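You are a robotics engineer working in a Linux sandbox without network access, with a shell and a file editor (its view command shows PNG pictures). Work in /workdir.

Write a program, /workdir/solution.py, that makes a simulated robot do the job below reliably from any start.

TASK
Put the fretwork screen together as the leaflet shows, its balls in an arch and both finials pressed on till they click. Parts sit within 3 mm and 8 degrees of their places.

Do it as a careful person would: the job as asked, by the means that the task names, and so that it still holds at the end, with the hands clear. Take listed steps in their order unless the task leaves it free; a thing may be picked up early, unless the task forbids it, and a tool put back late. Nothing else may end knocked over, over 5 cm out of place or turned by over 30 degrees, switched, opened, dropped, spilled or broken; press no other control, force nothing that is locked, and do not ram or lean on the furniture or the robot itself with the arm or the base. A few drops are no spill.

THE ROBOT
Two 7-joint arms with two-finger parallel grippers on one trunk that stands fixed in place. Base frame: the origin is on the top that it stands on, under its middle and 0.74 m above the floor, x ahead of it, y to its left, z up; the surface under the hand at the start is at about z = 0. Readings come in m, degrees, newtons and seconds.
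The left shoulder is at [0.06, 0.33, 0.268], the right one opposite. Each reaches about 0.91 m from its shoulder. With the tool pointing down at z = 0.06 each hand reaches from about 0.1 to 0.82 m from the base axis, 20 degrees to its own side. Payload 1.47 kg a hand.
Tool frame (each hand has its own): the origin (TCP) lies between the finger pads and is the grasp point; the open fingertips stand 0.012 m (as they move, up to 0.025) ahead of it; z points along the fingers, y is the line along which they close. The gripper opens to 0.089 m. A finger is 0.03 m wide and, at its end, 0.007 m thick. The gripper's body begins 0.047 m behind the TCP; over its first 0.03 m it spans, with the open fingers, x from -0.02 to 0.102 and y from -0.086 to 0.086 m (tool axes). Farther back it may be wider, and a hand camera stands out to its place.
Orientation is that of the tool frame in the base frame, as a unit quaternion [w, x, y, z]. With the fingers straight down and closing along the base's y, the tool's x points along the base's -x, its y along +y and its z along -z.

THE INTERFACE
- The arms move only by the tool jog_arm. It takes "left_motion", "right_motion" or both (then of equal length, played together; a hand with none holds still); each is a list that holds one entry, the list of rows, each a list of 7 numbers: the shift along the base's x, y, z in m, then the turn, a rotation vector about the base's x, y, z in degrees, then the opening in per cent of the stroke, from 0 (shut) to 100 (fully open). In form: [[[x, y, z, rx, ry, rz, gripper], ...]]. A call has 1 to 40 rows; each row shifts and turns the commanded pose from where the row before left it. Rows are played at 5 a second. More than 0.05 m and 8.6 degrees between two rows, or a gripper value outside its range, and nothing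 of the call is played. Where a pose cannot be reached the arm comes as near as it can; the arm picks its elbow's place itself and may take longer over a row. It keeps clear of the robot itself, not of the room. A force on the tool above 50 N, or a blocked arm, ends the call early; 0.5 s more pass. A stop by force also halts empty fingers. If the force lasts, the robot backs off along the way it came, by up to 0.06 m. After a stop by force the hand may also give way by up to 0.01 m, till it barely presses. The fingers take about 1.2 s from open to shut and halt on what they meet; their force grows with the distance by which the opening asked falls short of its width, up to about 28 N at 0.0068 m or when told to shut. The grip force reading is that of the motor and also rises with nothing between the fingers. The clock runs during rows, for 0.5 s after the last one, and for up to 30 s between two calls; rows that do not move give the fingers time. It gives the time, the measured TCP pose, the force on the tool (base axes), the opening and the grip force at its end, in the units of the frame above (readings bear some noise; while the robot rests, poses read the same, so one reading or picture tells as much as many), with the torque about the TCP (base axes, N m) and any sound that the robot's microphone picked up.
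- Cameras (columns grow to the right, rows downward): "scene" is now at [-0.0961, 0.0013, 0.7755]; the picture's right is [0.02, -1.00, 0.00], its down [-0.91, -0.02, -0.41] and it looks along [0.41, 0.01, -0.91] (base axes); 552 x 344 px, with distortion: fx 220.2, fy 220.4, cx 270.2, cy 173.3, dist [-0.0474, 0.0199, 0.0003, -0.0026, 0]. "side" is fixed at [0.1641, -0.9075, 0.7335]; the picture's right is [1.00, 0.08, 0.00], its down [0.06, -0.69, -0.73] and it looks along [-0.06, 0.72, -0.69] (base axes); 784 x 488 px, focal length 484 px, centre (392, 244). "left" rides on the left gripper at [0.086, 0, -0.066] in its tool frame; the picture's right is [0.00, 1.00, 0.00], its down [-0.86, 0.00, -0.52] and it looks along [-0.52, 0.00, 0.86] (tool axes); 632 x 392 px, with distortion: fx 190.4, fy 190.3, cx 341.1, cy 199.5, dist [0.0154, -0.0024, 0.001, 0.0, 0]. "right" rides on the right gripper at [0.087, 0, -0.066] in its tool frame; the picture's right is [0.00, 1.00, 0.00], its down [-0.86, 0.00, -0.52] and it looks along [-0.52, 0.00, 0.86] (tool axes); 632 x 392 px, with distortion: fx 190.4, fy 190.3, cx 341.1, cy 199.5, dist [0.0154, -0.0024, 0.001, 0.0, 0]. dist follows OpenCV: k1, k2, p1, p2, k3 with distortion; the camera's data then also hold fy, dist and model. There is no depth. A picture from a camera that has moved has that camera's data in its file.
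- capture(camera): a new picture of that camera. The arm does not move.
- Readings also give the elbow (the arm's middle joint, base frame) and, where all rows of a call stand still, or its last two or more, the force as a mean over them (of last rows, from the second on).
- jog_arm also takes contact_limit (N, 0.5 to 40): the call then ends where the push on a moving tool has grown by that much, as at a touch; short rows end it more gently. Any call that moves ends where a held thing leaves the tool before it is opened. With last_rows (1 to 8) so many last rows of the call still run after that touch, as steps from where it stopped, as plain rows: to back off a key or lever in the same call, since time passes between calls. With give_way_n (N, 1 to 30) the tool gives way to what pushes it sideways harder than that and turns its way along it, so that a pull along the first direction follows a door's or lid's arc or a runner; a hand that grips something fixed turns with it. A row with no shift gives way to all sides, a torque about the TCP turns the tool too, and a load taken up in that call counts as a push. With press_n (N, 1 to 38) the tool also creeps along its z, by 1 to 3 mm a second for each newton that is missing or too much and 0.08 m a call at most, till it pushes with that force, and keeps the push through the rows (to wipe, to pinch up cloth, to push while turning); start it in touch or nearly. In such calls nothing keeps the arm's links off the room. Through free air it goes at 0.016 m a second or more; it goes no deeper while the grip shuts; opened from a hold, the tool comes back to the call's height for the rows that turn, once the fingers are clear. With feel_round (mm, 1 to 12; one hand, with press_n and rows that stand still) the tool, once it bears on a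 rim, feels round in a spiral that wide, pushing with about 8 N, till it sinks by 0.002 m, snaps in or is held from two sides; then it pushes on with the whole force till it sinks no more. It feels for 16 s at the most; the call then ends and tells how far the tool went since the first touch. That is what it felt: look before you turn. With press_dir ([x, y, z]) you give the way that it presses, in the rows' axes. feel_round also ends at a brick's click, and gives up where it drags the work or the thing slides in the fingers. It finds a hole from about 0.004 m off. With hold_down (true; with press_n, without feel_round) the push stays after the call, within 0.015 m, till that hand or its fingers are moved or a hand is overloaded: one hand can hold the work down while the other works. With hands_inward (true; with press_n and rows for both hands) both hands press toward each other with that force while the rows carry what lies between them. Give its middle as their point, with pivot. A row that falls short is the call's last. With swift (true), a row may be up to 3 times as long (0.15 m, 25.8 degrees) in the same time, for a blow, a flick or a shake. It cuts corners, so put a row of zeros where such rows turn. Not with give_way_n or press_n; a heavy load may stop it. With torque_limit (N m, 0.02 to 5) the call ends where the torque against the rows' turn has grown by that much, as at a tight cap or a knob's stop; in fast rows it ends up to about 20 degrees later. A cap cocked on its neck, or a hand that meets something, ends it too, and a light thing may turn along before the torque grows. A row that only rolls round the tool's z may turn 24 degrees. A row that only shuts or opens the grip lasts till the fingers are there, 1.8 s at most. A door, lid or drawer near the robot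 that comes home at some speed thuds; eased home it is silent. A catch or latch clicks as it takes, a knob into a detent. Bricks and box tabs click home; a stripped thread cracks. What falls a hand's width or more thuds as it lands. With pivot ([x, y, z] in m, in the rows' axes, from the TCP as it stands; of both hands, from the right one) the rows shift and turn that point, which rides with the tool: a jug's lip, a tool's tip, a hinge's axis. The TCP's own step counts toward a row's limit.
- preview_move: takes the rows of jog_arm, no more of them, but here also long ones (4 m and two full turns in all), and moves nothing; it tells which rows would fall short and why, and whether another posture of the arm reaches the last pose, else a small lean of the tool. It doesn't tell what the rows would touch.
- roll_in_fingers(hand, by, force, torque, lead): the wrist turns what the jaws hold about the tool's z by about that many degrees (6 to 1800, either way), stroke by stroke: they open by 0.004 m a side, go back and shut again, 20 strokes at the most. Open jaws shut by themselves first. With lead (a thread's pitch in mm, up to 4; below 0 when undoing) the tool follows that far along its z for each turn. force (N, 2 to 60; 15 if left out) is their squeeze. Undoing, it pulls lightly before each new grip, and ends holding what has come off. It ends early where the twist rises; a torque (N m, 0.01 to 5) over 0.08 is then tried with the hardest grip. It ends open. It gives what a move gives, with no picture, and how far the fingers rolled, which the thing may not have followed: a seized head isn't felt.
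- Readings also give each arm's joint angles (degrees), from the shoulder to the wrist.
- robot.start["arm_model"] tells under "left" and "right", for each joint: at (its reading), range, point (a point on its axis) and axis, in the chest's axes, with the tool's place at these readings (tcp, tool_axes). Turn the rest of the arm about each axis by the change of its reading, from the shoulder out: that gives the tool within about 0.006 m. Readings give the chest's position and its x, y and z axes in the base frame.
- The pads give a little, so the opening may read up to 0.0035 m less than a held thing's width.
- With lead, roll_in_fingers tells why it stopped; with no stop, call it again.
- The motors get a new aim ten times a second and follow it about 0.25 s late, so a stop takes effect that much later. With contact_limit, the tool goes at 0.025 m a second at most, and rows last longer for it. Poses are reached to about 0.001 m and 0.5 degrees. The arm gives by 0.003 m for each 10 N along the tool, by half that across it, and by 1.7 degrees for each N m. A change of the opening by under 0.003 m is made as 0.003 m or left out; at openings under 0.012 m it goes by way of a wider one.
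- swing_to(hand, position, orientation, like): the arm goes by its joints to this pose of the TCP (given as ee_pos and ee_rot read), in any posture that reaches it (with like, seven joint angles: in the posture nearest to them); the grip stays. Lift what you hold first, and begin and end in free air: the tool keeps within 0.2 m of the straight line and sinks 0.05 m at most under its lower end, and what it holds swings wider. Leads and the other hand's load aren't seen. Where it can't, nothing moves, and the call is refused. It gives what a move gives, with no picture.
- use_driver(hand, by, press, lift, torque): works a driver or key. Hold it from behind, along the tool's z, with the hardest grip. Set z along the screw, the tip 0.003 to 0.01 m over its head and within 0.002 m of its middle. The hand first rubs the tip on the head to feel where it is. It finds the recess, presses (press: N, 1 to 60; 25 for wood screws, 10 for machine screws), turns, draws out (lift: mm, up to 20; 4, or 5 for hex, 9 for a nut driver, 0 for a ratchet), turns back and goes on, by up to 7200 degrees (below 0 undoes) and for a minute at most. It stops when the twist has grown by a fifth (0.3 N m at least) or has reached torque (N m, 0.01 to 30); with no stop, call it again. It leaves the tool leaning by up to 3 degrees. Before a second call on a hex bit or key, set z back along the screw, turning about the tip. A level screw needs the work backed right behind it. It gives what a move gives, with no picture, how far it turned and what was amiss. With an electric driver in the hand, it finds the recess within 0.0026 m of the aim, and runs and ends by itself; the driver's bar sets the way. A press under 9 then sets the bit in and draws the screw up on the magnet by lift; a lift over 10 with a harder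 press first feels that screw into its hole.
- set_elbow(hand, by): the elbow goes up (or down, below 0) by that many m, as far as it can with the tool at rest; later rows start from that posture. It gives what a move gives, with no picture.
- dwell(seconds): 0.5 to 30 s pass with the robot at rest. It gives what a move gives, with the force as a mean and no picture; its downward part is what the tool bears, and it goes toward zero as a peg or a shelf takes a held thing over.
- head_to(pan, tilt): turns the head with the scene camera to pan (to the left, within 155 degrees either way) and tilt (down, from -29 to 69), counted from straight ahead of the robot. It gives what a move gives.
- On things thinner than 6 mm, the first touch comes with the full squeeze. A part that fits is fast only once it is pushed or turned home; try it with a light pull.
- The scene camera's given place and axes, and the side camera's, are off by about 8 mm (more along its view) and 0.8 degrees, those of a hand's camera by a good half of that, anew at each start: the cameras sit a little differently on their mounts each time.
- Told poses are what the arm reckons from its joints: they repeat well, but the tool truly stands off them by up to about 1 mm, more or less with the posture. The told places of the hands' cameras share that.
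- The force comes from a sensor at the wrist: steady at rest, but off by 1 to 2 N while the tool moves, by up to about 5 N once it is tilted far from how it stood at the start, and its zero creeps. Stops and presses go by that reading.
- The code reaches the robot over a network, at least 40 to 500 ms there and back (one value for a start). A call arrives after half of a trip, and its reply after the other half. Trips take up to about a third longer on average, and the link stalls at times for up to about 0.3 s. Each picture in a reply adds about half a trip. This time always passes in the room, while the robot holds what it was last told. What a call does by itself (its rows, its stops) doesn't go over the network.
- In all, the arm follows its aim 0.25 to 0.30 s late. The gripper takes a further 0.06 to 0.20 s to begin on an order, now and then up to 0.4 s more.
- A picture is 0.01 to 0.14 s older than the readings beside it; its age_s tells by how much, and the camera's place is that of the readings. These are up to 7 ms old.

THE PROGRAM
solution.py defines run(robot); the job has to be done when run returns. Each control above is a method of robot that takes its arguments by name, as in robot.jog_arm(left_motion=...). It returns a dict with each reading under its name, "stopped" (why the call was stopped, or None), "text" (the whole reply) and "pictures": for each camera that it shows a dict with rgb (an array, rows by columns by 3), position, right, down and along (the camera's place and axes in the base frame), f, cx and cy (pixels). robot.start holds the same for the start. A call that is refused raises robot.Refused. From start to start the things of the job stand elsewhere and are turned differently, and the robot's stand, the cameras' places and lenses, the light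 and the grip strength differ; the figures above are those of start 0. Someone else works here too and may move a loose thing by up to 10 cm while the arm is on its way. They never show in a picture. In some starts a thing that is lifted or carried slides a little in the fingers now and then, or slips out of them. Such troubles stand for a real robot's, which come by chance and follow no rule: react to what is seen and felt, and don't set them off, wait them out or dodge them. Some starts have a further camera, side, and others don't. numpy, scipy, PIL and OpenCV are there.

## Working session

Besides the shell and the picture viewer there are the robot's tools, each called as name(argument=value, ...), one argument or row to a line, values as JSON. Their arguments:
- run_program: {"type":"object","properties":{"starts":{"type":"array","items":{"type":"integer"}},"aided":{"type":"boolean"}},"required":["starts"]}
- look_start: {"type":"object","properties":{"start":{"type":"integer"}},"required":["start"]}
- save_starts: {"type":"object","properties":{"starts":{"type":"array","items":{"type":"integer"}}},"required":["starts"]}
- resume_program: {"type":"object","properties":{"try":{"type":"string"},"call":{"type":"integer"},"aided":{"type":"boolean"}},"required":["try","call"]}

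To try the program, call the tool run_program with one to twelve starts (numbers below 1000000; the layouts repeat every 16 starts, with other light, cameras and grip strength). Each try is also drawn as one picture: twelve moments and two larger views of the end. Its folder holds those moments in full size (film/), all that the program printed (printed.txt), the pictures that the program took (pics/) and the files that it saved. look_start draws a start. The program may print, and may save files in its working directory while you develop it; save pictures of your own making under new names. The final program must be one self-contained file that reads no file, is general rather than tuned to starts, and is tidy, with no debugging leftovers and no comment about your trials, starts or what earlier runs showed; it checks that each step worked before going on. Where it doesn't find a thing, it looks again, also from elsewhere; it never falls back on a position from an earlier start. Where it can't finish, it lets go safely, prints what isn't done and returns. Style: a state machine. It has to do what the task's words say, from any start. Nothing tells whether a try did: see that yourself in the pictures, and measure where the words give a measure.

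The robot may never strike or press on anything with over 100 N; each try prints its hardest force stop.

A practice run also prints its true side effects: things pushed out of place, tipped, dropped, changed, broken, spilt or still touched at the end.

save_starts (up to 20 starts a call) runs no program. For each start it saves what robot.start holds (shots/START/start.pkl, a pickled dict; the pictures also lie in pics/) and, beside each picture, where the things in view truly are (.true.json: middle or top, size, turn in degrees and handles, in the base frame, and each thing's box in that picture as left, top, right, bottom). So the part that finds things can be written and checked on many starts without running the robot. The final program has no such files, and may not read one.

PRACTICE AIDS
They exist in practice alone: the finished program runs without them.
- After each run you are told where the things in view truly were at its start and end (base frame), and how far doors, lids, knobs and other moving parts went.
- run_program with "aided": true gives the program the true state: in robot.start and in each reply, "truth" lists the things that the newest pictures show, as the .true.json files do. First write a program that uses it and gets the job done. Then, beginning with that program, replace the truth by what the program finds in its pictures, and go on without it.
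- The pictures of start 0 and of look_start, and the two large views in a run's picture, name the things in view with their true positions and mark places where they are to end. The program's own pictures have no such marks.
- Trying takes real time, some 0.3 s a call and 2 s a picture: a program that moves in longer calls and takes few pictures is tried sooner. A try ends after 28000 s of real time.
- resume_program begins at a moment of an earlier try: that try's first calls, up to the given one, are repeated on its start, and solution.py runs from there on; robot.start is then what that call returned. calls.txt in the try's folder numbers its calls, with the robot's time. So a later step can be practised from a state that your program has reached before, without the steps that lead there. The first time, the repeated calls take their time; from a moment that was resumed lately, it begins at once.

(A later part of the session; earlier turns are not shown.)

View /workdir/tmp/m.png

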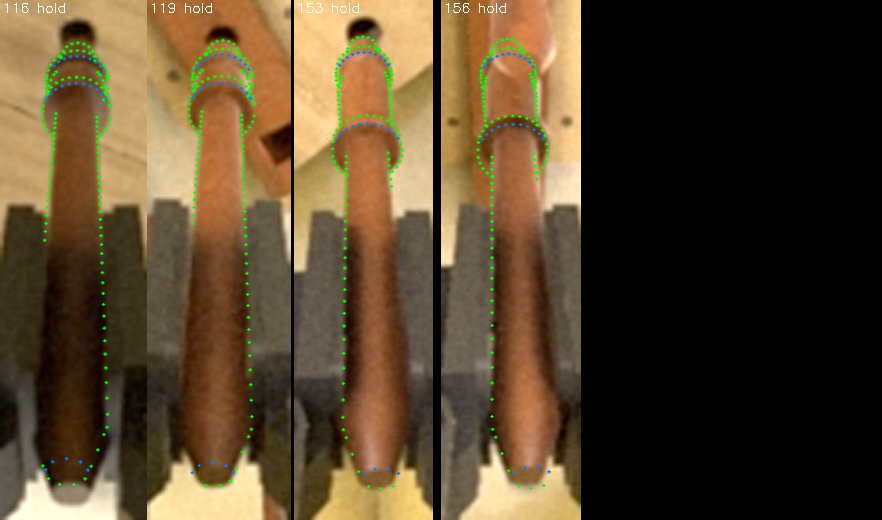

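```bash
cd /workdir && wc -l src/*.py dev/*.py && cat src/00_head.py src/10_arm.py
```

```text
   166 src/00_head.py
   245 src/10_arm.py
   160 src/20_shapes.py
   227 src/30_vision.py
   148 src/40_find.py
   251 src/50_hand.py
   230 src/60_bench.py
   247 src/70_handling.py
   201 src/80_job.py
    18 dev/build.py
    21 dev/cam0.py
    77 dev/data.py
    22 dev/e1.py
    32 dev/e2.py
    21 dev/e3.py
    50 dev/e4.py
    21 dev/e5.py
    50 dev/e6.py
    32 dev/kin0.py
    12 dev/main.py
    17 dev/mont.py
    41 dev/rec.py
    37 dev/viz.py
    26 dev/world.py
    55 dev/xlib.py
  2407 total
"""Assemble the fretwork screen: spindles, posts, balls, top rail, finials.

Everything is found in pictures by fitting the parts' known shapes.  Moves are planned against a
model of the arms and of what has been seen.  The job is a state machine (class Job): each part is
found, taken, measured in the fingers, set in under force control and checked by eye.
Units are metres, degrees and newtons; poses are 4 x 4 matrices in the base frame.
"""
import collections
import copy
import functools
import itertools

import cv2
import numpy as np
from scipy.optimize import linear_sum_assignment
from scipy.sparse.csgraph import dijkstra
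from scipy.spatial.transform import Rotation

X, Y, Z = np.eye(3)


class Setback(Exception):
    """A step did not work; the state machine decides what to do next."""


# ----------------------------------------------------------------------------- geometry

def unit(v):
    v = np.asarray(v, float)
    return v / np.maximum(np.linalg.norm(v, axis=-1, keepdims=True), 1e-12)


def turn(vector):
    """Rotation matrix of a rotation vector in degrees."""
    return Rotation.from_rotvec(np.radians(vector)).as_matrix()


def turn_between(a, b):
    """Rotation vector in degrees that takes the axes of pose a to those of pose b."""
    return np.degrees(Rotation.from_matrix(b[..., :3, :3] @ np.swapaxes(a[..., :3, :3], -1, -2)).as_rotvec())


def pose(position=(0, 0, 0), rotation=np.eye(3)):
    T = np.eye(4)
    T[:3, :3], T[:3, 3] = rotation, position
    return T


def flat_pose(x, y, z, yaw):
    return pose((x, y, z), turn(Z * yaw))


def axis_pose(position, axis, across=X):
    """A pose whose z is axis and whose x is as near to across as can be."""
    z = unit(axis)
    y = np.cross(z, across)
    y = unit(y if np.linalg.norm(y) > 1e-3 else np.cross(z, Y))
    return pose(position, np.column_stack([np.cross(y, z), y, z]))


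def inverse(T):
    return pose(-T[:3, :3].T @ T[:3, 3], T[:3, :3].T)


def apply(T, points):
    return np.asarray(points, float) @ T[:3, :3].T + T[:3, 3]


def shifted(T, shift):
    return pose(T[:3, 3] + shift, T[:3, :3])


def between(a, b, share):
    return pose(a[:3, 3] + share * (b[:3, 3] - a[:3, 3]), turn(share * turn_between(a, b)) @ a[:3, :3])


def distance(a, b):
    return float(np.linalg.norm(a[:3, 3] - b[:3, 3]))


def angle(a, b):
    return float(np.degrees(np.arccos(np.clip(unit(a) @ unit(b), -1, 1))))


def yaw_of(T):
    return float(np.degrees(np.arctan2(T[1, 0], T[0, 0])))


def heading(yaw):
    yaw = np.radians(yaw)
    return np.stack([np.cos(yaw), np.sin(yaw), 0 * yaw], -1)


def tool_axes(yaw, lean=0.0):
    """Fingers down, the camera behind them as seen along yaw; lean tips them away from the camera."""
    return turn(Z * yaw) @ turn(-Y * lean) @ np.diag([-1.0, 1.0, -1.0])


def steps_between(a, b, shift, twist):
    return max(1, int(np.ceil(max(distance(a, b) / shift, np.linalg.norm(turn_between(a, b)) / twist) - 1e-6)))


def line_through(poses, shift=0.015, twist=6.0):
    """Closely spaced poses along the straight lines through the given ones."""
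    line = [poses[0]]
    for a, b in zip(poses, poses[1:]):
        n = steps_between(a, b, shift, twist)
        line += [between(a, b, (i + 1) / n) for i in range(n)]
    return np.array(line)


def beads(points, radius, spacing=None):
    """Spheres (x, y, z, r) strung along a line through the points."""
    points = np.array(points, float)
    centres = [points[0]]
        n = int(np.ceil(np.linalg.norm(b - a) / (spacing or 0.9 * radius)))
        centres += [a + (b - a) * (i + 1) / n for i in range(n)]
    return np.column_stack([centres, np.full(len(centres), radius)])


def moved_spheres(T, spheres):
    return np.column_stack([apply(T, spheres[:, :3]), spheres[:, 3]])


class Solid:
    """An obstacle: a box of the given size about a pose, grown by a radius."""

    def __init__(self, T, size=(0, 0, 0), radius=0.0):
        self.T, self.half, self.radius = T, np.asarray(size, float) / 2, radius
        span = np.abs(T[:3, :3]) @ self.half + radius
        self.low, self.high = T[:3, 3] - span, T[:3, 3] + span

    def distances(self, points):
        d = np.abs((points - self.T[:3, 3]) @ self.T[:3, :3]) - self.half
        return np.linalg.norm(np.maximum(d, 0), axis=-1) + np.minimum(d.max(-1), 0) - self.radius


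def slab(low, high):
    low, high = np.array(low, float), np.array(high, float)
    return Solid(pose((low + high) / 2), high - low)


def rod(a, b, radius):
    a, b = np.array(a, float), np.array(b, float)
    return Solid(axis_pose((a + b) / 2, b - a), (0, 0, np.linalg.norm(b - a)), radius)


FAR = 0.04      # clearances beyond this are all the same


def clearance(centres, radii, solids):
    """Least gap between each set of spheres (sets, spheres, 3) and the solids."""
    gaps = np.full(centres.shape[:2], FAR)
    low, high = centres.min(0) - radii[:, None] - FAR, centres.max(0) + radii[:, None] + FAR
    for solid in solids:
        near = np.flatnonzero(np.all((low < solid.high) & (high > solid.low), 1))
        if len(near):
            gaps[:, near] = np.minimum(gaps[:, near], solid.distances(centres[:, near]) - radii[near])
    return gaps.min(1)


def sphere_gap(a, radii_a, b, radii_b):
    """Least gap between sets of spheres a and b, set by set."""
    squares = (a * a).sum(-1)[..., :, None] + (b * b).sum(-1)[..., None, :] - 2 * a @ np.swapaxes(b, -1, -2)
    return (np.sqrt(np.maximum(squares, 0)) - radii_a[:, None] - radii_b).min((-1, -2))


# ----------------------------------------------------------------------------- the arms

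STROKE = 0.0887
PALM = 0.047
UPPER_ARM = np.array([0.0525, 0, 0.293])
FOREARM = np.array([-0.0775, 0, 0.3425])
WRIST = np.array([-0.076, 0, 0.247])
HALF_TURN = np.diag([-1.0, -1.0, 1.0])
LINKS = [   # of the right arm, each in its joint's frame; the left arm is its mirror image
    np.vstack([beads([(0, 0, -0.25), (0, 0, -0.04)], 0.051, 0.03), beads([(0, -0.012, 0), (0, 0.03, 0)], 0.053)]),
    np.vstack([beads([(0, 0.086, 0), (0, 0.086, 0.105), (0, 0, 0.105)], 0.052), beads([(0, 0, 0.14), (0, 0, 0.22)], 0.048)]),
    beads([(0, 0, 0.25), (0.0525, -0.03, 0.293), (0.0525, 0.03, 0.293)], 0.05),
    beads([(0, -0.086, 0), (-0.0775, -0.078, 0.085), (-0.0775, 0, 0.085), (-0.0775, 0, 0.17)], 0.047),
    beads([(0, 0, -0.15), (0, -0.05, -0.07), (0, -0.05, 0), (0, 0.03, 0)], 0.042),
    beads([(-0.035, 0.005, 0), (-0.076, 0, 0), (-0.076, 0, 0.085)], 0.043)]
MAST = [rod((0, 0, -0.1), (0, 0, 0.02), 0.056), rod((0, 0, 0), (0, 0, 0.11), 0.036),
        slab((-0.1, -0.028, 0.09), (0.076, 0.028, 0.135)), rod((0, 0, 0.12), (-0.05, 0, 0.72), 0.03),
        Solid(pose((-0.08, 0, 0.8)), radius=0.11)]


def finger_reach(gap):
    """How far the fingertips stand ahead of the TCP: they swing on links as they close."""
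    return float(np.sqrt(0.055 ** 2 - (0.0355 - (STROKE - gap) / 2) ** 2) - 0.030)


def gripper_spheres(gap):
    """The gripper in the tool frame, with a margin that grows away from the fingertips."""
    tip, spheres = finger_reach(gap), []
    knuckle = [np.interp(gap, (0, 0.036, 0.053, STROKE), v) for v in ((0.044, 0.06, 0.067, 0.078), (-0.042, -0.047, -0.052, -0.067))]
    for s in (-1, 1):
        spheres += [(x, s * (gap / 2 + 0.0035), tip - back, 0.004)
                    for x in (-0.0115, -0.004, 0.004, 0.0115) for back in (0.0035, 0.011, 0.019, 0.028, 0.038)]
        spheres += [(x, s * (gap / 2 + 0.007), tip - back, 0.007) for x in (-0.004, 0.004) for back in (0.017, 0.027, 0.037)]
        spheres += [(0, s * y, z, 0.013) for y, z in np.linspace((gap / 2 + 0.011, tip - 0.047), knuckle, 4)]
        spheres += [(x, s * y, -0.06, 0.016) for x in (-0.012, 0.012) for y in (0.012, 0.037)]
        spheres += [(0, s * 0.026, -0.082, 0.033), (0, s * 0.018, -0.108, 0.041), (0, s * 0.012, -0.14, 0.044),
                    (-0.044, s * 0.016, -0.094, 0.024), (-0.044, s * 0.016, -0.114, 0.024)]
    return np.array(spheres + [(0.092, 0, -0.078, 0.025), (0.068, 0, -0.098, 0.014), (0.05, 0, -0.11, 0.014)])


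def axis_turns(axis, radians):
    c, s = np.cos(radians), np.sin(radians)
    o, i = np.zeros_like(c), np.ones_like(c)
    rows = [c, o, s, o, i, o, -s, o, c] if axis == 'y' else [c, -s, o, s, c, o, o, o, i]
    return np.stack(rows, -1).reshape(np.shape(radians) + (3, 3))


class Arm:
    """Kinematics and shape of one arm.  Postures are rows of seven joint angles."""

    def __init__(self, side, start):
        model = start['arm_model'][side]
        self.shoulder = np.array(start['chest position']) + model['point'][0]
        self.limits = np.array(model['range'], float)
        self.mirror = -1 if side == 'left' else 1
        self.signs = np.array([self.mirror, 1] * 3 + [self.mirror])
        self.links = [spheres * [1, self.mirror, 1, 1] for spheres in LINKS]
        self.link_of = np.concatenate([np.full(len(s), i) for i, s in enumerate(self.links)])
        self.flange = rod(self.shoulder * [1, 1, 0] - 0.04 * Z, self.shoulder * [1, 1, 0] - 0.015 * Z, 0.068)

    def frames(self, postures):
        """Origins and axes of the six links and the tool."""
        q = np.radians(np.atleast_2d(postures) * self.signs)
        axes = list(itertools.accumulate((axis_turns('zy'[i % 2], q[:, i]) for i in range(7)), np.matmul))
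        shoulder = np.broadcast_to(self.shoulder, (len(q), 3))
        elbow = shoulder + axes[2] @ UPPER_ARM
        wrist = elbow + axes[3] @ FOREARM
        origins = [shoulder, shoulder, shoulder, elbow, wrist, wrist, wrist + axes[5] @ WRIST]
        return np.stack(origins, 1), np.stack(axes[:6] + [axes[6] @ HALF_TURN], 1)

    def tool(self, posture):
        origins, axes = self.frames(posture)
        return pose(origins[0, 6], axes[0, 6])

    def slack(self, postures):
        return np.minimum(postures - self.limits[:, 0], self.limits[:, 1] - postures).min(-1)

    def droop(self, postures):
        """How far the elbow is below the heights at which a swing ends in the posture asked for."""
        return np.maximum(self.shoulder[2] + 0.22 - self.frames(postures)[0][:, 3, 2], 0)

    def postures(self, T):
        """All postures that reach a pose, in closed form for a grid of last-joint angles."""
        q7 = np.radians(np.arange(-170, 171, 2.5))
        R6 = T[:3, :3] @ HALF_TURN @ axis_turns('z', -q7)
        wrist = T[:3, 3] - self.shoulder - R6 @ WRIST
        upper, fore, found = np.linalg.norm(UPPER_ARM), np.linalg.norm(FOREARM), []
        with np.errstate(invalid='ignore'):
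            q4 = (np.arccos(((wrist ** 2).sum(1) - upper ** 2 - fore ** 2) / (2 * upper * fore))
                  + np.arcsin(UPPER_ARM[0] / upper) - np.arcsin(FOREARM[0] / fore))
            seen6 = np.einsum('nji,nj->ni', R6, wrist)
            spread = np.arccos((axis_turns('y', -q4) @ UPPER_ARM + FOREARM)[:, 2] / np.hypot(seen6[:, 0], seen6[:, 2]))
        for bend, s in itertools.product((1, -1), repeat=2):
            q6 = np.arctan2(-seen6[:, 0], seen6[:, 2]) + bend * spread
            R5 = R6 @ axis_turns('y', -q6)
            seen5 = np.einsum('nji,nj->ni', R5, wrist)
            q5 = np.arctan2(seen5[:, 1], -seen5[:, 0])
            R3 = R5 @ axis_turns('z', -q5) @ axis_turns('y', -q4)
            found.append(np.column_stack([np.arctan2(s * R3[:, 1, 2], s * R3[:, 0, 2]), s * np.arccos(np.clip(R3[:, 2, 2], -1, 1)),
                                          np.arctan2(s * R3[:, 2, 1], -s * R3[:, 2, 0]), q4, q5, q6, q7]))
        q = (np.degrees(np.vstack(found)) * self.signs - self.limits[:, 0]) % 360 + self.limits[:, 0]
        return q[self.slack(q) > 3]

    def follow(self, postures, line):
        """Postures along a line of poses when the joints move as little as they can, as in a jog.

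        Returns (starts, poses, 7), with NaN where the line is lost."""
        q, path = np.array(np.atleast_2d(postures), float), []
        for T in line:
            for _ in range(3):
                origins, axes = self.frames(q)
                pivots = np.stack([axes[:, i, :, 1 if i % 2 else 2] for i in range(7)], 1) * self.signs[:, None]
                J = np.concatenate([np.cross(pivots, origins[:, 6:] - origins), pivots], 2)
                miss = np.hstack([T[:3, 3] - origins[:, 6], 0.5 * np.cross(axes[:, 6], T[:3, :3], axis=-2).sum(-1)])
                step = J @ np.linalg.solve(np.swapaxes(J, 1, 2) @ J + 1e-6 * np.eye(6), miss[..., None])
                q = q + np.degrees(np.clip(step[..., 0], -0.2, 0.2))
            path.append(np.where(np.abs(miss).max(1, keepdims=True) < 1e-3, q, np.nan))
        return np.stack(path, 1)

    def spheres(self, postures, tool):
        origins, axes = self.frames(postures)
        groups = self.links + [tool]
        centres = [origins[:, None, i] + s[:, :3] @ np.swapaxes(axes[:, i], 1, 2) for i, s in enumerate(groups)]
        return np.concatenate(centres, 1), np.concatenate([s[:, 3] for s in groups])

    def own_gap(self, centres, radii):
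        """Least gap between links of this arm that can meet."""
        link = np.r_[self.link_of, np.full(len(radii) - len(self.link_of), 6)]
        clear_of_wrist = np.arange(len(radii)) >= len(self.link_of) - 1
        pairs = ((link == 0, link >= 3), ((link == 1) | (link == 2), link >= 5), (link == 3, clear_of_wrist))
        return np.min([sphere_gap(centres[:, a], radii[a], centres[:, b], radii[b]) for a, b in pairs], 0)


class Space:
    """Where one arm may go, given its tool's shape, the obstacles and the other arm."""
    LINK_MARGIN = 0.006
    TRAVEL_MARGIN = 0.012
    WEIGHTS = np.array([1.0, 1.0, 1.0, 1.0, 0.7, 0.7, 0.5])

    def __init__(self, arm, tool, solids, other):
        self.arm, self.tool, self.solids, self.other = arm, tool, solids, other
        self.random = np.random.default_rng(0)

    def tool_gaps(self, poses):
        poses = np.asarray(poses)
        centres = self.tool[:, :3] @ np.swapaxes(poses[:, :3, :3], 1, 2) + poses[:, None, :3, 3]
        columns = [rod(self.arm.shoulder * [1, s, 0], self.arm.shoulder * [1, s, 1], 0.049) for s in (-1, 1)]
        return clearance(centres, self.tool[:, 3], self.solids + columns)

    def gaps(self, postures, with_tool=True):
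        """Clearance of each posture; that of the tool from the room may be left out."""
        centres, radii = self.arm.spheres(postures, self.tool)
        moving = slice(len(self.arm.links[0]), len(radii) if with_tool else len(self.arm.link_of))
        grown = radii + self.LINK_MARGIN * (np.arange(len(radii)) < len(self.arm.link_of))
        gaps = np.minimum(clearance(centres[:, moving], grown[moving], self.solids), self.arm.own_gap(centres, radii))
        low, high = centres.min((0, 1)) - 0.16, centres.max((0, 1)) + 0.16
        near = self.other[np.all((self.other[:, :3] > low) & (self.other[:, :3] < high), 1)]
        if len(near):
            gaps = np.minimum(gaps, sphere_gap(centres, grown, near[:, :3], near[:, 3]) - self.LINK_MARGIN)
        return gaps

    def effort(self, a, b):
        return np.linalg.norm((a - b) * self.WEIGHTS, axis=-1)

    def line_gap(self, posture, poses, with_tool=True):
        """Clearance of a jog through the poses; below zero too if a joint would run out."""
        path = self.arm.follow(posture, line_through(poses))[0]
        if not np.all(self.arm.slack(path) > 1):
            return -1.0
        return float(self.gaps(path, with_tool).min())

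    def postures_for(self, poses, near):
        """Postures for the first pose from which a jog leads through the others, and their costs."""
        line = line_through(poses[::-1], 0.025, 10)
        ends = self.arm.postures(line[0])
        if len(ends):
            gaps = self.gaps(ends, False)
            ends = ends[gaps > 0]
            ends = ends[np.argsort(self.strain(ends, gaps[gaps > 0]) + self.effort(ends, near))[:60:4]]
        if len(ends):
            paths = self.arm.follow(ends, line)
            paths = paths[np.all(self.arm.slack(paths) > 3, 1)]
            if len(paths):
                flat = paths.reshape(-1, 7)
                gaps = self.gaps(flat, False)
                strain = np.where(gaps > 0, self.strain(flat, gaps), np.inf).reshape(len(paths), -1).max(1)
                costs = strain + self.effort(paths[:, -1], near)
                return [(costs[i], paths[i, -1]) for i in np.argsort(costs) if np.isfinite(costs[i])]
        return []

    def strain(self, postures, gaps):
        """What speaks against a posture, in degrees of joint travel that it is worth to avoid it."""
        if not len(postures):
            return np.zeros(0)
        return (6000 * np.maximum(0.025 - gaps, 0) + 4 * np.maximum(15 - self.arm.slack(postures), 0)
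                + 1500 * self.arm.droop(postures) + 4 * np.maximum(45 - postures[:, 3], 0))

    def swing_is_clear(self, a, b, ends):
        """Whether the joints can go straight from a to b; margins shrink towards the route's ends."""
        path = np.linspace(a, b, int(np.abs(b - a).sum() / 5) + 3)
        for postures in (path[2::5], path):
            need = np.min([gap - 0.001 + 0.0004 * self.effort(postures, end) for end, gap in ends], 0)
            if np.any(self.gaps(postures) < np.minimum(need, self.TRAVEL_MARGIN)):
                return False
        return True

    def route(self, start, goal):
        """Postures to swing through, found on a roadmap that is checked only where it is used."""
        nodes = np.array([start, goal], float)
        ends = list(zip(nodes, self.gaps(nodes)))
        verdicts = {}
        for spread in (0, 12, 25, 45, 70):
            if spread:
                more = start + self.random.uniform(0, 1, (80, 1)) * (goal - start) + self.random.normal(0, spread, (80, 7))
                more = more[(self.arm.slack(more) > 4) & (self.arm.droop(more) == 0)]
                nodes = np.vstack([nodes, more[self.gaps(more) > self.TRAVEL_MARGIN]]) if len(more) else nodes
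            costs = self.effort(nodes[:, None], nodes[None]) + 25
            for (i, j), clear in verdicts.items():
                costs[i, j] = costs[j, i] = costs[i, j] * clear
            for _ in range(60):
                reach, before = dijkstra(costs, indices=0, return_predecessors=True)
                if not np.isfinite(reach[1]):
                    break
                way = [1]
                while way[0]:
                    way.insert(0, before[way[0]])
                for i, j in zip(way, way[1:]):
                    if (i, j) not in verdicts:
                        verdicts[i, j] = verdicts[j, i] = self.swing_is_clear(nodes[i], nodes[j], ends)
                    if not verdicts[i, j]:
                        costs[i, j] = costs[j, i] = 0
                        break
                else:
                    return [q for i, j in zip(way, way[1:]) for q in self.gentle_steps(nodes[i], nodes[j])]
        return None

    def gentle_steps(self, a, b):
        """Split a swing till the tool stays near the straight line, as the controller demands."""
        track = self.arm.frames(np.linspace(a, b, 12))[0][:, 6]
        stray = np.linalg.norm(track - np.linspace(track[0], track[-1], 12), axis=1).max()
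        if stray < 0.14 and track[:, 2].min() > min(track[0, 2], track[-1, 2]) - 0.035:
            return [b]
        return self.gentle_steps(a, (a + b) / 2) + self.gentle_steps((a + b) / 2, b)
```

```bash
cd /workdir && cat src/20_shapes.py src/30_vision.py
```

```text
# ----------------------------------------------------------------------------- what things look like

SMOOTH, SHARP, HOLE = range(3)


def ring(count):
    return heading(np.arange(count) * 360 / count)


def edge_rows(points, first, second, kind):
    """Edge samples: a point, the normals of the two faces that meet there, the kind of edge."""
    points, first, second = np.broadcast_arrays(points, first, second)
    return np.concatenate([points, first, second, np.full(points.shape[:-1] + (1,), kind)], -1).reshape(-1, 10)


class Turned:
    """A round piece; its profile is a list of (radius, height) in mm, from the foot up."""

    def __init__(self, profile, spacing=0.003):
        self.profile = np.array(profile, float) / 1000
        corners = np.vstack([[0, self.profile[0, 1]], self.profile, [0, self.profile[-1, 1]]])
        normals = unit(np.diff(corners, axis=0)) @ [[0, -1], [1, 0]]
        spokes, before, after = (heading(np.arange(36) * 10.0 + offset) for offset in (0, -5, 5))
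        rows = []
        for a, b, (out, up) in zip(corners[1:], corners[2:-1], normals[1:]):
            n = max(1, round(np.linalg.norm(b - a) / spacing))
            rows += [edge_rows(r * spokes + z * Z, out * before + up * Z, out * after + up * Z, SMOOTH)
                     for r, z in a + np.outer((np.arange(n) + 0.5) / n, b - a) if out > 0.05]
        for (r, z), a, b in zip(self.profile, normals, normals[1:]):
            if a[0] * b[1] - a[1] * b[0] > 0.01:
                spokes = ring(round(9 * r / spacing))
                rows.append(edge_rows(r * spokes + z * Z, a[0] * spokes + a[1] * Z, b[0] * spokes + b[1] * Z,
                                      SHARP if a @ b < 0.6 else SMOOTH))
        self.edges = np.vstack(rows)

    def depth(self, points):
        r, z = self.profile.T
        side = np.interp(points[..., 2], z + 1e-9 * np.arange(len(z)), r) - np.hypot(points[..., 0], points[..., 1])
        return np.minimum(side, np.minimum(points[..., 2] - z[0], z[-1] - points[..., 2]))


class Squared:
    """A box on the shape's axis, in mm; the edges round its foot may be left out."""

    def __init__(self, length, width, low, high, spacing=0.004, foot=True):
        self.half, self.centre = np.array([length, width, high - low]) / 2000, Z * (low + high) / 2000
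        rows = []
        for (a, b, along), s, t in itertools.product(((X, Y, Z), (X, Z, Y), (Y, Z, X)), (-1, 1), (-1, 1)):
            if foot or t * b[2] >= 0:
                n = max(2, round(2 * self.half @ along / spacing))
                places = s * a + t * b + np.outer((2 * np.arange(n) + 1) / n - 1, along)
                rows.append(edge_rows(self.centre + places * self.half, s * a, t * b, SHARP))
        self.edges = np.vstack(rows)

    def depth(self, points):
        return (self.half - np.abs(points - self.centre)).min(-1)


def round_hole(x, height, radius, face=1):
    """The rim, in mm, of a hole in an upper (1) or lower (-1) face."""
    spokes = ring(20)
    return edge_rows(([x, 0, height] + radius * spokes) / 1000, face * Z, -spokes, HOLE)


def square_hole(x, height, width):
    return np.vstack([edge_rows(([x, 0, height] + width * (out / 2 + np.outer(np.linspace(-0.38, 0.38, 6), np.cross(Z, out)))) / 1000,
                                Z, -out, HOLE) for out in ring(4)])


class Shape:
    """A thing's edges and bulk in its own frame, whose origin is the middle of its foot."""

    def __init__(self, colour, pieces, holes=(), boxes=None):
        self.colour, self.pieces = colour, pieces
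        edges = np.vstack([piece.edges for piece in pieces])
        buried = self.depth(edges[:, :3] + 0.0007 * unit(edges[:, 3:6] + edges[:, 6:9])) > 1e-4
        self.edges = np.vstack([edges[~buried], *holes])
        self.low, self.high = edges[:, :3].min(0), edges[:, :3].max(0)
        self.middle = (self.low + self.high) / 2
        self.boxes = boxes or [(pose(self.middle), self.high - self.low, 0)]

    def depth(self, points):
        return np.max([piece.depth(points) for piece in self.pieces], 0)

    def centred(self, middle, axis, across=X):
        """The pose with this middle and axis."""
        return axis_pose(middle - unit(axis) * self.middle[2], axis, across)

    def solids(self, T, margin=0.0):
        return [Solid(T @ place, size, radius + margin) for place, size, radius in self.boxes]

    def spheres(self):
        """Spheres that cover the thing, for carrying it clear of others."""
        spheres = []
        for place, size, radius in self.boxes:
            cell = max(min(size), radius)
            counts = np.maximum(np.ceil(np.array(size) / cell - 0.01), 1) + (np.array(size) > 0) * (radius > 0)
            spans = np.array(size) / 2 - (0 if radius else cell / 2)
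            spheres += [(*apply(place, centre), radius or 0.75 * cell)
                        for centre in itertools.product(*(np.linspace(-s, s, int(n)) for s, n in zip(spans, counts)))]
        return np.array(spheres)

    def outline(self, eye):
        """Edge points seen from eye, their outward normals across the line of sight, their kinds.

        Of the kinds, SMOOTH now stands for the silhouette and SHARP for creases within it."""
        points, first, second, kinds = self.edges[:, :3], self.edges[:, 3:6], self.edges[:, 6:9], self.edges[:, 9]
        sight = unit(eye - points)
        a, b = (first * sight).sum(1), (second * sight).sum(1)
        crease = (kinds == SHARP) & (a > 0.15) & (b > 0.15)
        seen = np.flatnonzero(np.where(kinds == HOLE, a > 0.25, crease | (a * b < 0)))
        steps = np.array([0.002, 0.004, 0.007, 0.011, 0.016, 0.024, 0.036, 0.055, 0.08])
        behind = self.depth(points[seen] + steps[:, None, None] * sight[seen]).max(0) > 3e-4
        seen = seen[~behind | (kinds[seen] == HOLE)]
        first, second, kinds = first[seen], second[seen], kinds[seen]
        normals = unit(np.cross(np.cross(first, second), sight[seen]))
        outward = np.where(kinds[:, None] == HOLE, -second, first + second)
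        normals *= np.where((normals * outward).sum(1) < 0, -1, 1)[:, None]
        return points[seen], normals, np.where(kinds == HOLE, HOLE, np.where(crease[seen], SHARP, SMOOTH))


def stick(low, high, radius):
    """A round obstacle on a shape's axis, in mm."""
    return pose(Z * (low + high) / 2000), (0, 0, (high - low) / 1000), radius / 1000


def spindle_shape(shoulder):
    """shoulder: the height of the collar that carries the ball."""
    belly = 24 + 0.3 * (shoulder - 32)
    return Shape('red', [Turned([(4.8, 0), (6, 1.2), (6, 19), (10, 19), (10, 24), (8, 24), (9, belly), (7.6, shoulder - 8),
                                 (10, shoulder - 4.5), (10, shoulder), (6, shoulder), (6, 149), (3, 157)])],
                 boxes=[stick(26, shoulder - 6, 10.5), stick(5, 152, 6)])


TENON = 0.019
SPINDLE_HOLES = (-100, -50, 0, 50, 100)
POST_HOLES = (-155, 155)
SHOULDERS = {'low spindle': 45, 'middle spindle': 71, 'high spindle': 96}
PEGS = [(x, 35, 12) for x in (-90, -30, 30, 90)] + [(x, -35, 12) for x in (-75, 0, 75)]
LEAFLET_SLOPE = 62
SHAPES = {
    **{name: spindle_shape(shoulder) for name, shoulder in SHOULDERS.items()},
    'post': Shape('red', [Squared(16, 16, 0, 19), Squared(28, 28, 19, 144), Turned([(6, 144), (6, 168), (3, 176)])],
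                  boxes=[(pose(0.0815 * Z), (0.028, 0.028, 0.125), 0), stick(8, 12, 9), stick(144, 171, 6)]),
    'ball': Shape('pale', [Turned([(np.sqrt(17.5 ** 2 - z ** 2), 16 + z) for z in 17.5 * np.sin(np.linspace(-1.154, 1.154, 13))])],
                  [round_hole(0, 32, 7), round_hole(0, 0, 7, -1)], [stick(16, 16, 17.5)]),
    'finial': Shape('pale', [Turned([(12.2, 0), (13, 15), (12.4, 17), (12.5, 23), (11.1, 29), (8.1, 35), (2.5, 40)])],
                    [round_hole(0, 0, 6.5, -1)], [stick(10, 27, 13.5)]),
    'bottom rail': Shape('red', [Squared(360, 36, 0, 26, 0.008, foot=False)],
                         [round_hole(x, 24.5, 6.4) for x in SPINDLE_HOLES] + [square_hole(x, 25, 16.7) for x in POST_HOLES]),
    'top rail': Shape('red', [Squared(360, 36, 0, 18, 0.008)], [round_hole(x, 16, 6.5) for x in SPINDLE_HOLES + POST_HOLES]),
    'jig': Shape('pale', [Squared(270, 78, 0, 12, 0.02)],
                 boxes=[(pose(0.006 * Z), size, 0) for size in ((0.27, 0.078, 0.012), (0.4, 0.036, 0.012))]),
    'peg': Shape('pale', [Turned([(4, 0), (4, 10)], 0.002)], boxes=[stick(0, 7, 4)]),
    'block': Shape('pale', [Squared(240, 150, 0, 26, 0.01)]),
    'board': Shape('pale', [Squared(260, 140, 0, 12, 0.01)]),
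    'leaflet': Shape('plain', [Squared(420, 297, -1, 0, 0.02, foot=False)], boxes=[(pose(-0.06 * Z), (0.42, 0.3, 0.12), 0)]),
}


# ----------------------------------------------------------------------------- pictures

def ramp(values, low, high):
    return np.clip((values - low) / (high - low), 0, 1)


def camera_pose(picture):
    axes = np.column_stack([picture['right'], picture['down'], picture['along']])
    return pose(picture['position'], Rotation.from_matrix(axes).as_matrix())


def twist_pose(twist):
    return pose(twist[:3], Rotation.from_rotvec(twist[3:]).as_matrix())


def hues(rgb):
    """Two colour ratios that do not change with brightness: red to green, green to blue."""
    return -np.diff(np.log(cv2.GaussianBlur(rgb.astype(np.float32), (0, 0), 0.8) + 6), axis=-1)


def sample(image, pixels):
    """Image values at pixel positions, zero outside."""
    flat = pixels.reshape(-1, 2).astype(np.float32)
    padded = np.resize(flat, (len(flat) // 512 + 1, 512, 2))
    values = cv2.remap(image, padded, None, cv2.INTER_LINEAR).reshape((-1,) + image.shape[2:])
    return values[:len(flat)].reshape(pixels.shape[:-1] + image.shape[2:])


class View:
    """A picture with its camera, its colours judged against the table's, and what the robot hides in it."""

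    def __init__(self, picture, T, wobble):
        self.rgb, self.T, self.wobble = np.asarray(picture['rgb']), T, np.array(wobble)
        self.focal = np.array([picture['f'], picture.get('fy', picture['f'])])
        self.centre = np.array([picture['cx'], picture['cy']])
        self.lens = picture.get('dist', [0] * 5)
        self.robot = np.full(self.rgb.shape[:2], 9.0, np.float32)
        self.colours, self.masks, self.flows = None, {}, {}

    @property
    def eye(self):
        return self.T[:3, 3]

    def rigid(self, frame=np.eye(4)):
        """The same picture with its camera taken as exact, and given in another frame."""
        view = copy.copy(self)
        view.T, view.wobble = inverse(frame) @ self.T, np.full(2, 1e-3)
        return view

    def pixels(self, seen):
        """Pixel positions of points given in the camera's frame."""
        x, y = np.moveaxis(seen[..., :2] / np.maximum(seen[..., 2:], 1e-3), -1, 0)
        r2, (k1, k2, p1, p2, k3) = np.minimum(x * x + y * y, 6), self.lens
        gain = 1 + r2 * (k1 + r2 * (k2 + r2 * k3))
        return np.stack([x * gain + 2 * p1 * x * y + p2 * (r2 + 2 * x * x),
                         y * gain + 2 * p2 * x * y + p1 * (r2 + 2 * y * y)], -1) * self.focal + self.centre

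    def project(self, points):
        """Pixel positions of points, and whether they are in the picture and not behind the robot."""
        seen = apply(inverse(self.T), points)
        pixels = self.pixels(seen)
        return pixels, self.shows(seen, pixels)

    def shows(self, seen, pixels):
        inside = np.all((pixels > 2) & (pixels < np.array(self.robot.shape[::-1]) - 3), -1) & (seen[..., 2] > 0.02)
        column, row = np.moveaxis(np.rint(pixels * inside[..., None]).astype(int), -1, 0)
        return inside & (self.robot[row, column] > np.linalg.norm(seen, axis=-1) - 0.002)

    def hide(self, spheres):
        """Note what lies behind the spheres."""
        centres = apply(inverse(self.T), spheres[:, :3])
        ranges = np.linalg.norm(centres, axis=1)
        for i in np.argsort(-ranges):
            if centres[i, 2] > spheres[i, 3] * 1.1 + 0.1 * ranges[i]:
                radius = spheres[i, 3] / np.sqrt(1 - (spheres[i, 3] / ranges[i]) ** 2)
                rim = self.pixels(apply(axis_pose(centres[i], centres[i]), radius * ring(12)))
                cv2.fillConvexPoly(self.robot, np.rint(np.clip(rim, -3000, 3000)).astype(np.int32), float(ranges[i]))
        self.robot = cv2.erode(self.robot, np.ones((3, 3), np.uint8))

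    def table_colour(self):
        """The commonest light colour on the table before the robot, and on how many pixels that rests."""
        pixels, shown = self.project(np.stack(np.meshgrid(np.arange(0, 0.5, 0.008), np.arange(-0.5, 0.5, 0.008), [0]), -1))
        rgb = sample(cv2.GaussianBlur(self.rgb.astype(np.float32), (0, 0), 1.5), pixels[shown])
        rgb = rgb[rgb.max(1, initial=0) < 235]
        if len(rgb) < 100:
            return np.zeros(2), 0
        ratios = -np.diff(np.log(rgb[rgb.mean(1) > 0.6 * np.percentile(rgb.mean(1), 80)] + 6))
        white = np.percentile(ratios, 30, axis=0)
        for _ in range(4):
            alike = np.linalg.norm((ratios - white) / [0.04, 0.08], axis=1) < 1
            white = np.median(ratios[alike], 0) if alike.any() else white
        return white, int(alike.sum())

    def balance(self, white):
        """Sort the picture's colours, given the table's."""
        redder, yellower = np.moveaxis(hues(self.rgb) - white.astype(np.float32), -1, 0)
        wall = ramp(yellower - 2 * redder, 0.14, 0.24) * ramp(yellower, 0.2, 0.3)
        red = ramp(redder, 0.22, 0.34)
        glaring = ramp(cv2.blur(self.rgb.max(-1).astype(np.float32), (3, 3)), 215, 240) * ramp(yellower, 0.02, 0.09)
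        tinted, rest = np.maximum(ramp(redder + 0.3 * yellower, 0.08, 0.15), glaring), (1 - red) * (1 - wall)
        self.masks = {'red': red, 'wall': wall, 'pale': tinted * rest, 'plain': (1 - tinted) * rest}
        rgb = self.rgb * np.exp([-white[0], 0, white[1]]) / np.percentile(self.rgb[..., 1], 80)
        self.colours = cv2.GaussianBlur((rgb @ np.array([[0.33, 1.4, 0], [0.34, -1.4, 1.0], [0.33, 0, -1.0]])).astype(np.float32), (0, 0), 0.6)

    def flow(self, blur):
        """The direction of the edges round each pixel as a doubled angle, of length 1 at clear edges."""
        if blur not in self.flows:
            dx, dy = (cv2.Sobel(self.colours, cv2.CV_32F, *order, scale=0.125) for order in ((1, 0), (0, 1)))
            xx, xy, yy = ((a * b).sum(-1) for a, b in ((dx, dx), (dx, dy), (dy, dy)))
            flow = np.dstack([xx - yy, 2 * xy]) / (cv2.GaussianBlur(xx + yy, (0, 0), 1.0) + 0.025 ** 2)[..., None]
            self.flows[blur] = cv2.GaussianBlur(np.clip(flow, -1.2, 1.2), (0, 0), blur)
        return self.flows[blur]

    def edges(self, shape, T, solids=()):
        """The visible edge points of a shape at a pose in the camera's frame, with their pixels and normals."""
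        eye = inverse(T)[:3, 3]
        points, normals, kinds = shape.outline(eye)
        seen, planes = apply(T, points), normals @ T[:3, :3].T
        pixels = self.pixels(seen)
        keep = self.shows(seen, pixels)
        if len(solids):
            keep &= ~hidden(self.eye, apply(self.T, seen), solids)
        return seen[keep], pixels[keep], unit(planes[keep, :2]), kinds[keep]

    def match(self, colour, pixels, normals, kinds, reach):
        """How far along its normal the picture has each edge, in pixels, and how clear it is there."""
        offsets = np.arange(-np.ceil(reach.max()) - 2, np.ceil(reach.max()) + 2.1, 0.5)
        places = pixels[:, None] + offsets[:, None] * normals[:, None]
        colours, own = sample(self.colours, places), sample(self.masks[colour], places)
        change = colours[:, 5:-3] - colours[:, 3:-5]
        within, beyond, offsets = own[:, :-8], own[:, 8:], offsets[4:-4]
        gate = np.select([kinds[:, None] == HOLE, kinds[:, None] == SHARP],
                         [np.where(change[..., 0] > 0, 1.0, 0.15), 0.1 + 0.6 * within * beyond],
                         (0.15 + 0.85 * within) * (1 - 0.4 * beyond))
        strength = np.linalg.norm(change, axis=-1)
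        peaks = (strength[:, 1:-1] >= strength[:, :-2]) & (strength[:, 1:-1] > strength[:, 2:])
        merit = peaks * (np.sqrt(strength) * gate * np.exp(-0.7 * (offsets / reach[:, None]) ** 2)
                         * (np.abs(offsets) <= reach[:, None]))[:, 1:-1]
        rows, best = np.arange(len(pixels)), merit.argmax(1) + 1
        before, peak, after = (strength[rows, best + i] for i in (-1, 0, 1))
        shift = np.clip(0.25 * (before - after) / np.minimum(before - 2 * peak + after, -1e-6), -0.5, 0.5)
        return offsets[best] + shift, (merit.max(1) > 0) * ramp(peak, 0.015, 0.06) * np.minimum(1.6 * gate[rows, best], 1)


def hidden(eye, points, solids):
    """Which points one of the solids hides from the eye."""
    blocked = np.zeros(len(points), bool)
    if len(points):
        low, high = np.minimum(points.min(0), eye), np.maximum(points.max(0), eye)
        ends = points + 0.003 * unit(eye - points)
        for solid in solids:
            if np.all(low < solid.high) and np.all(high > solid.low):
                start, half = (eye - solid.T[:3, 3]) @ solid.T[:3, :3], solid.half + 0.9 * solid.radius
                way = (ends - eye) @ solid.T[:3, :3] + 1e-12
                a, b = (-half - start) / way, (half - start) / way
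                blocked |= np.maximum(np.minimum(a, b).max(1), 0) < np.minimum(np.maximum(a, b).min(1), 1)
    return blocked


class Fit:
    """The pose at which a shape's edges best meet those in some views.

    spread: how far the pose may be off, three shifts in mm and three turns in degrees about the pivot.
    mount: the same for a camera mount that all the views share.  Each view may also wobble on its own."""

    def __init__(self, shape, T, views, spread, reach=0.004, solids=(), pivot=None, mount=(1e-3,) * 6):
        self.shape, self.views, self.solids, self.first = shape, views, solids, T
        self.pivot = apply(T, shape.middle) if pivot is None else pivot
        scale = np.repeat([1e-3, np.pi / 180], 3)
        spreads = np.concatenate([spread * scale, mount * scale] + [np.repeat(v.wobble, 3) * scale for v in views])
        self.state = np.zeros(len(spreads))
        for share in (1, 1, 0.6, 0.4, 0.25, 0.1, 0.1):
            self.solve(reach * share, spreads)
        self.mount = twist_pose(self.state[6:12])
        self.judge()

    @property
    def T(self):
        return shifted(twist_pose(self.state[:6]) @ shifted(self.first, -self.pivot), self.pivot)

    def camera(self, i):
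        return self.views[i].T @ twist_pose(self.state[6:12] + self.state[12 + 6 * i:18 + 6 * i])

    def edges(self, i):
        return self.views[i].edges(self.shape, inverse(self.camera(i)) @ self.T, self.solids)

    def solve(self, reach, spreads):
        matches = []
        for i, view in enumerate(self.views):
            seen, pixels, normals, kinds = self.edges(i)
            if len(seen) > 3:
                gain = view.focal[0] / seen[:, 2]
                span = np.clip(reach * gain, 2, 16)
                offsets, trust = view.match(self.shape.colour, pixels, normals, kinds, span)
                pull = gain[:, None] * np.column_stack([normals, -(normals * seen[:, :2]).sum(1) / seen[:, 2]])
                camera, J = self.camera(i), np.zeros((len(seen), len(spreads)))
                J[:, :3] = pull @ camera[:3, :3].T
                J[:, 3:6] = np.cross(apply(camera, seen) - self.pivot - self.state[:3], J[:, :3])
                J[:, 6:12] = J[:, 12 + 6 * i:18 + 6 * i] = -np.hstack([pull, np.cross(seen, pull)])
                matches.append((J * spreads, offsets, trust, span))
        if matches:
            J, offsets, trust, span = (np.concatenate(column) for column in zip(*matches))
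            step = np.zeros(len(spreads))
            for width in (1.0, 0.5, 0.3, 0.25):
                weights = trust / (1 + ((offsets - J @ step) / (width * span)) ** 2) ** 2
                step = np.linalg.solve(J.T * weights @ J + np.eye(len(step)), J.T * weights @ offsets - self.state / spreads)
            self.state += step * spreads

    def judge(self):
        """seen: how many edge points show; quality: their share that the pictures bear out."""
        self.seen, borne = 0, 0.0
        for i, view in enumerate(self.views):
            _, pixels, normals, kinds = self.edges(i)
            pixels, normals, kinds = (a[kinds != SHARP] for a in (pixels, normals, kinds))
            if len(pixels) > 3:
                offsets, trust = view.match(self.shape.colour, pixels, normals, kinds, np.full(len(pixels), 2.0))
                aligned = ramp((sample(view.flow(0.6), pixels + offsets[:, None] * normals) * doubled(normals)).sum(1), 0.1, 0.5)
                self.seen += len(pixels)
                borne += (trust * aligned * ramp(np.abs(offsets), 1.5, 0.7)).sum()
        self.quality = borne / max(self.seen, 20)


def doubled(normals):
    x, y = np.moveaxis(normals, -1, 0)
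    return np.stack([x * x - y * y, 2 * x * y], -1)
```

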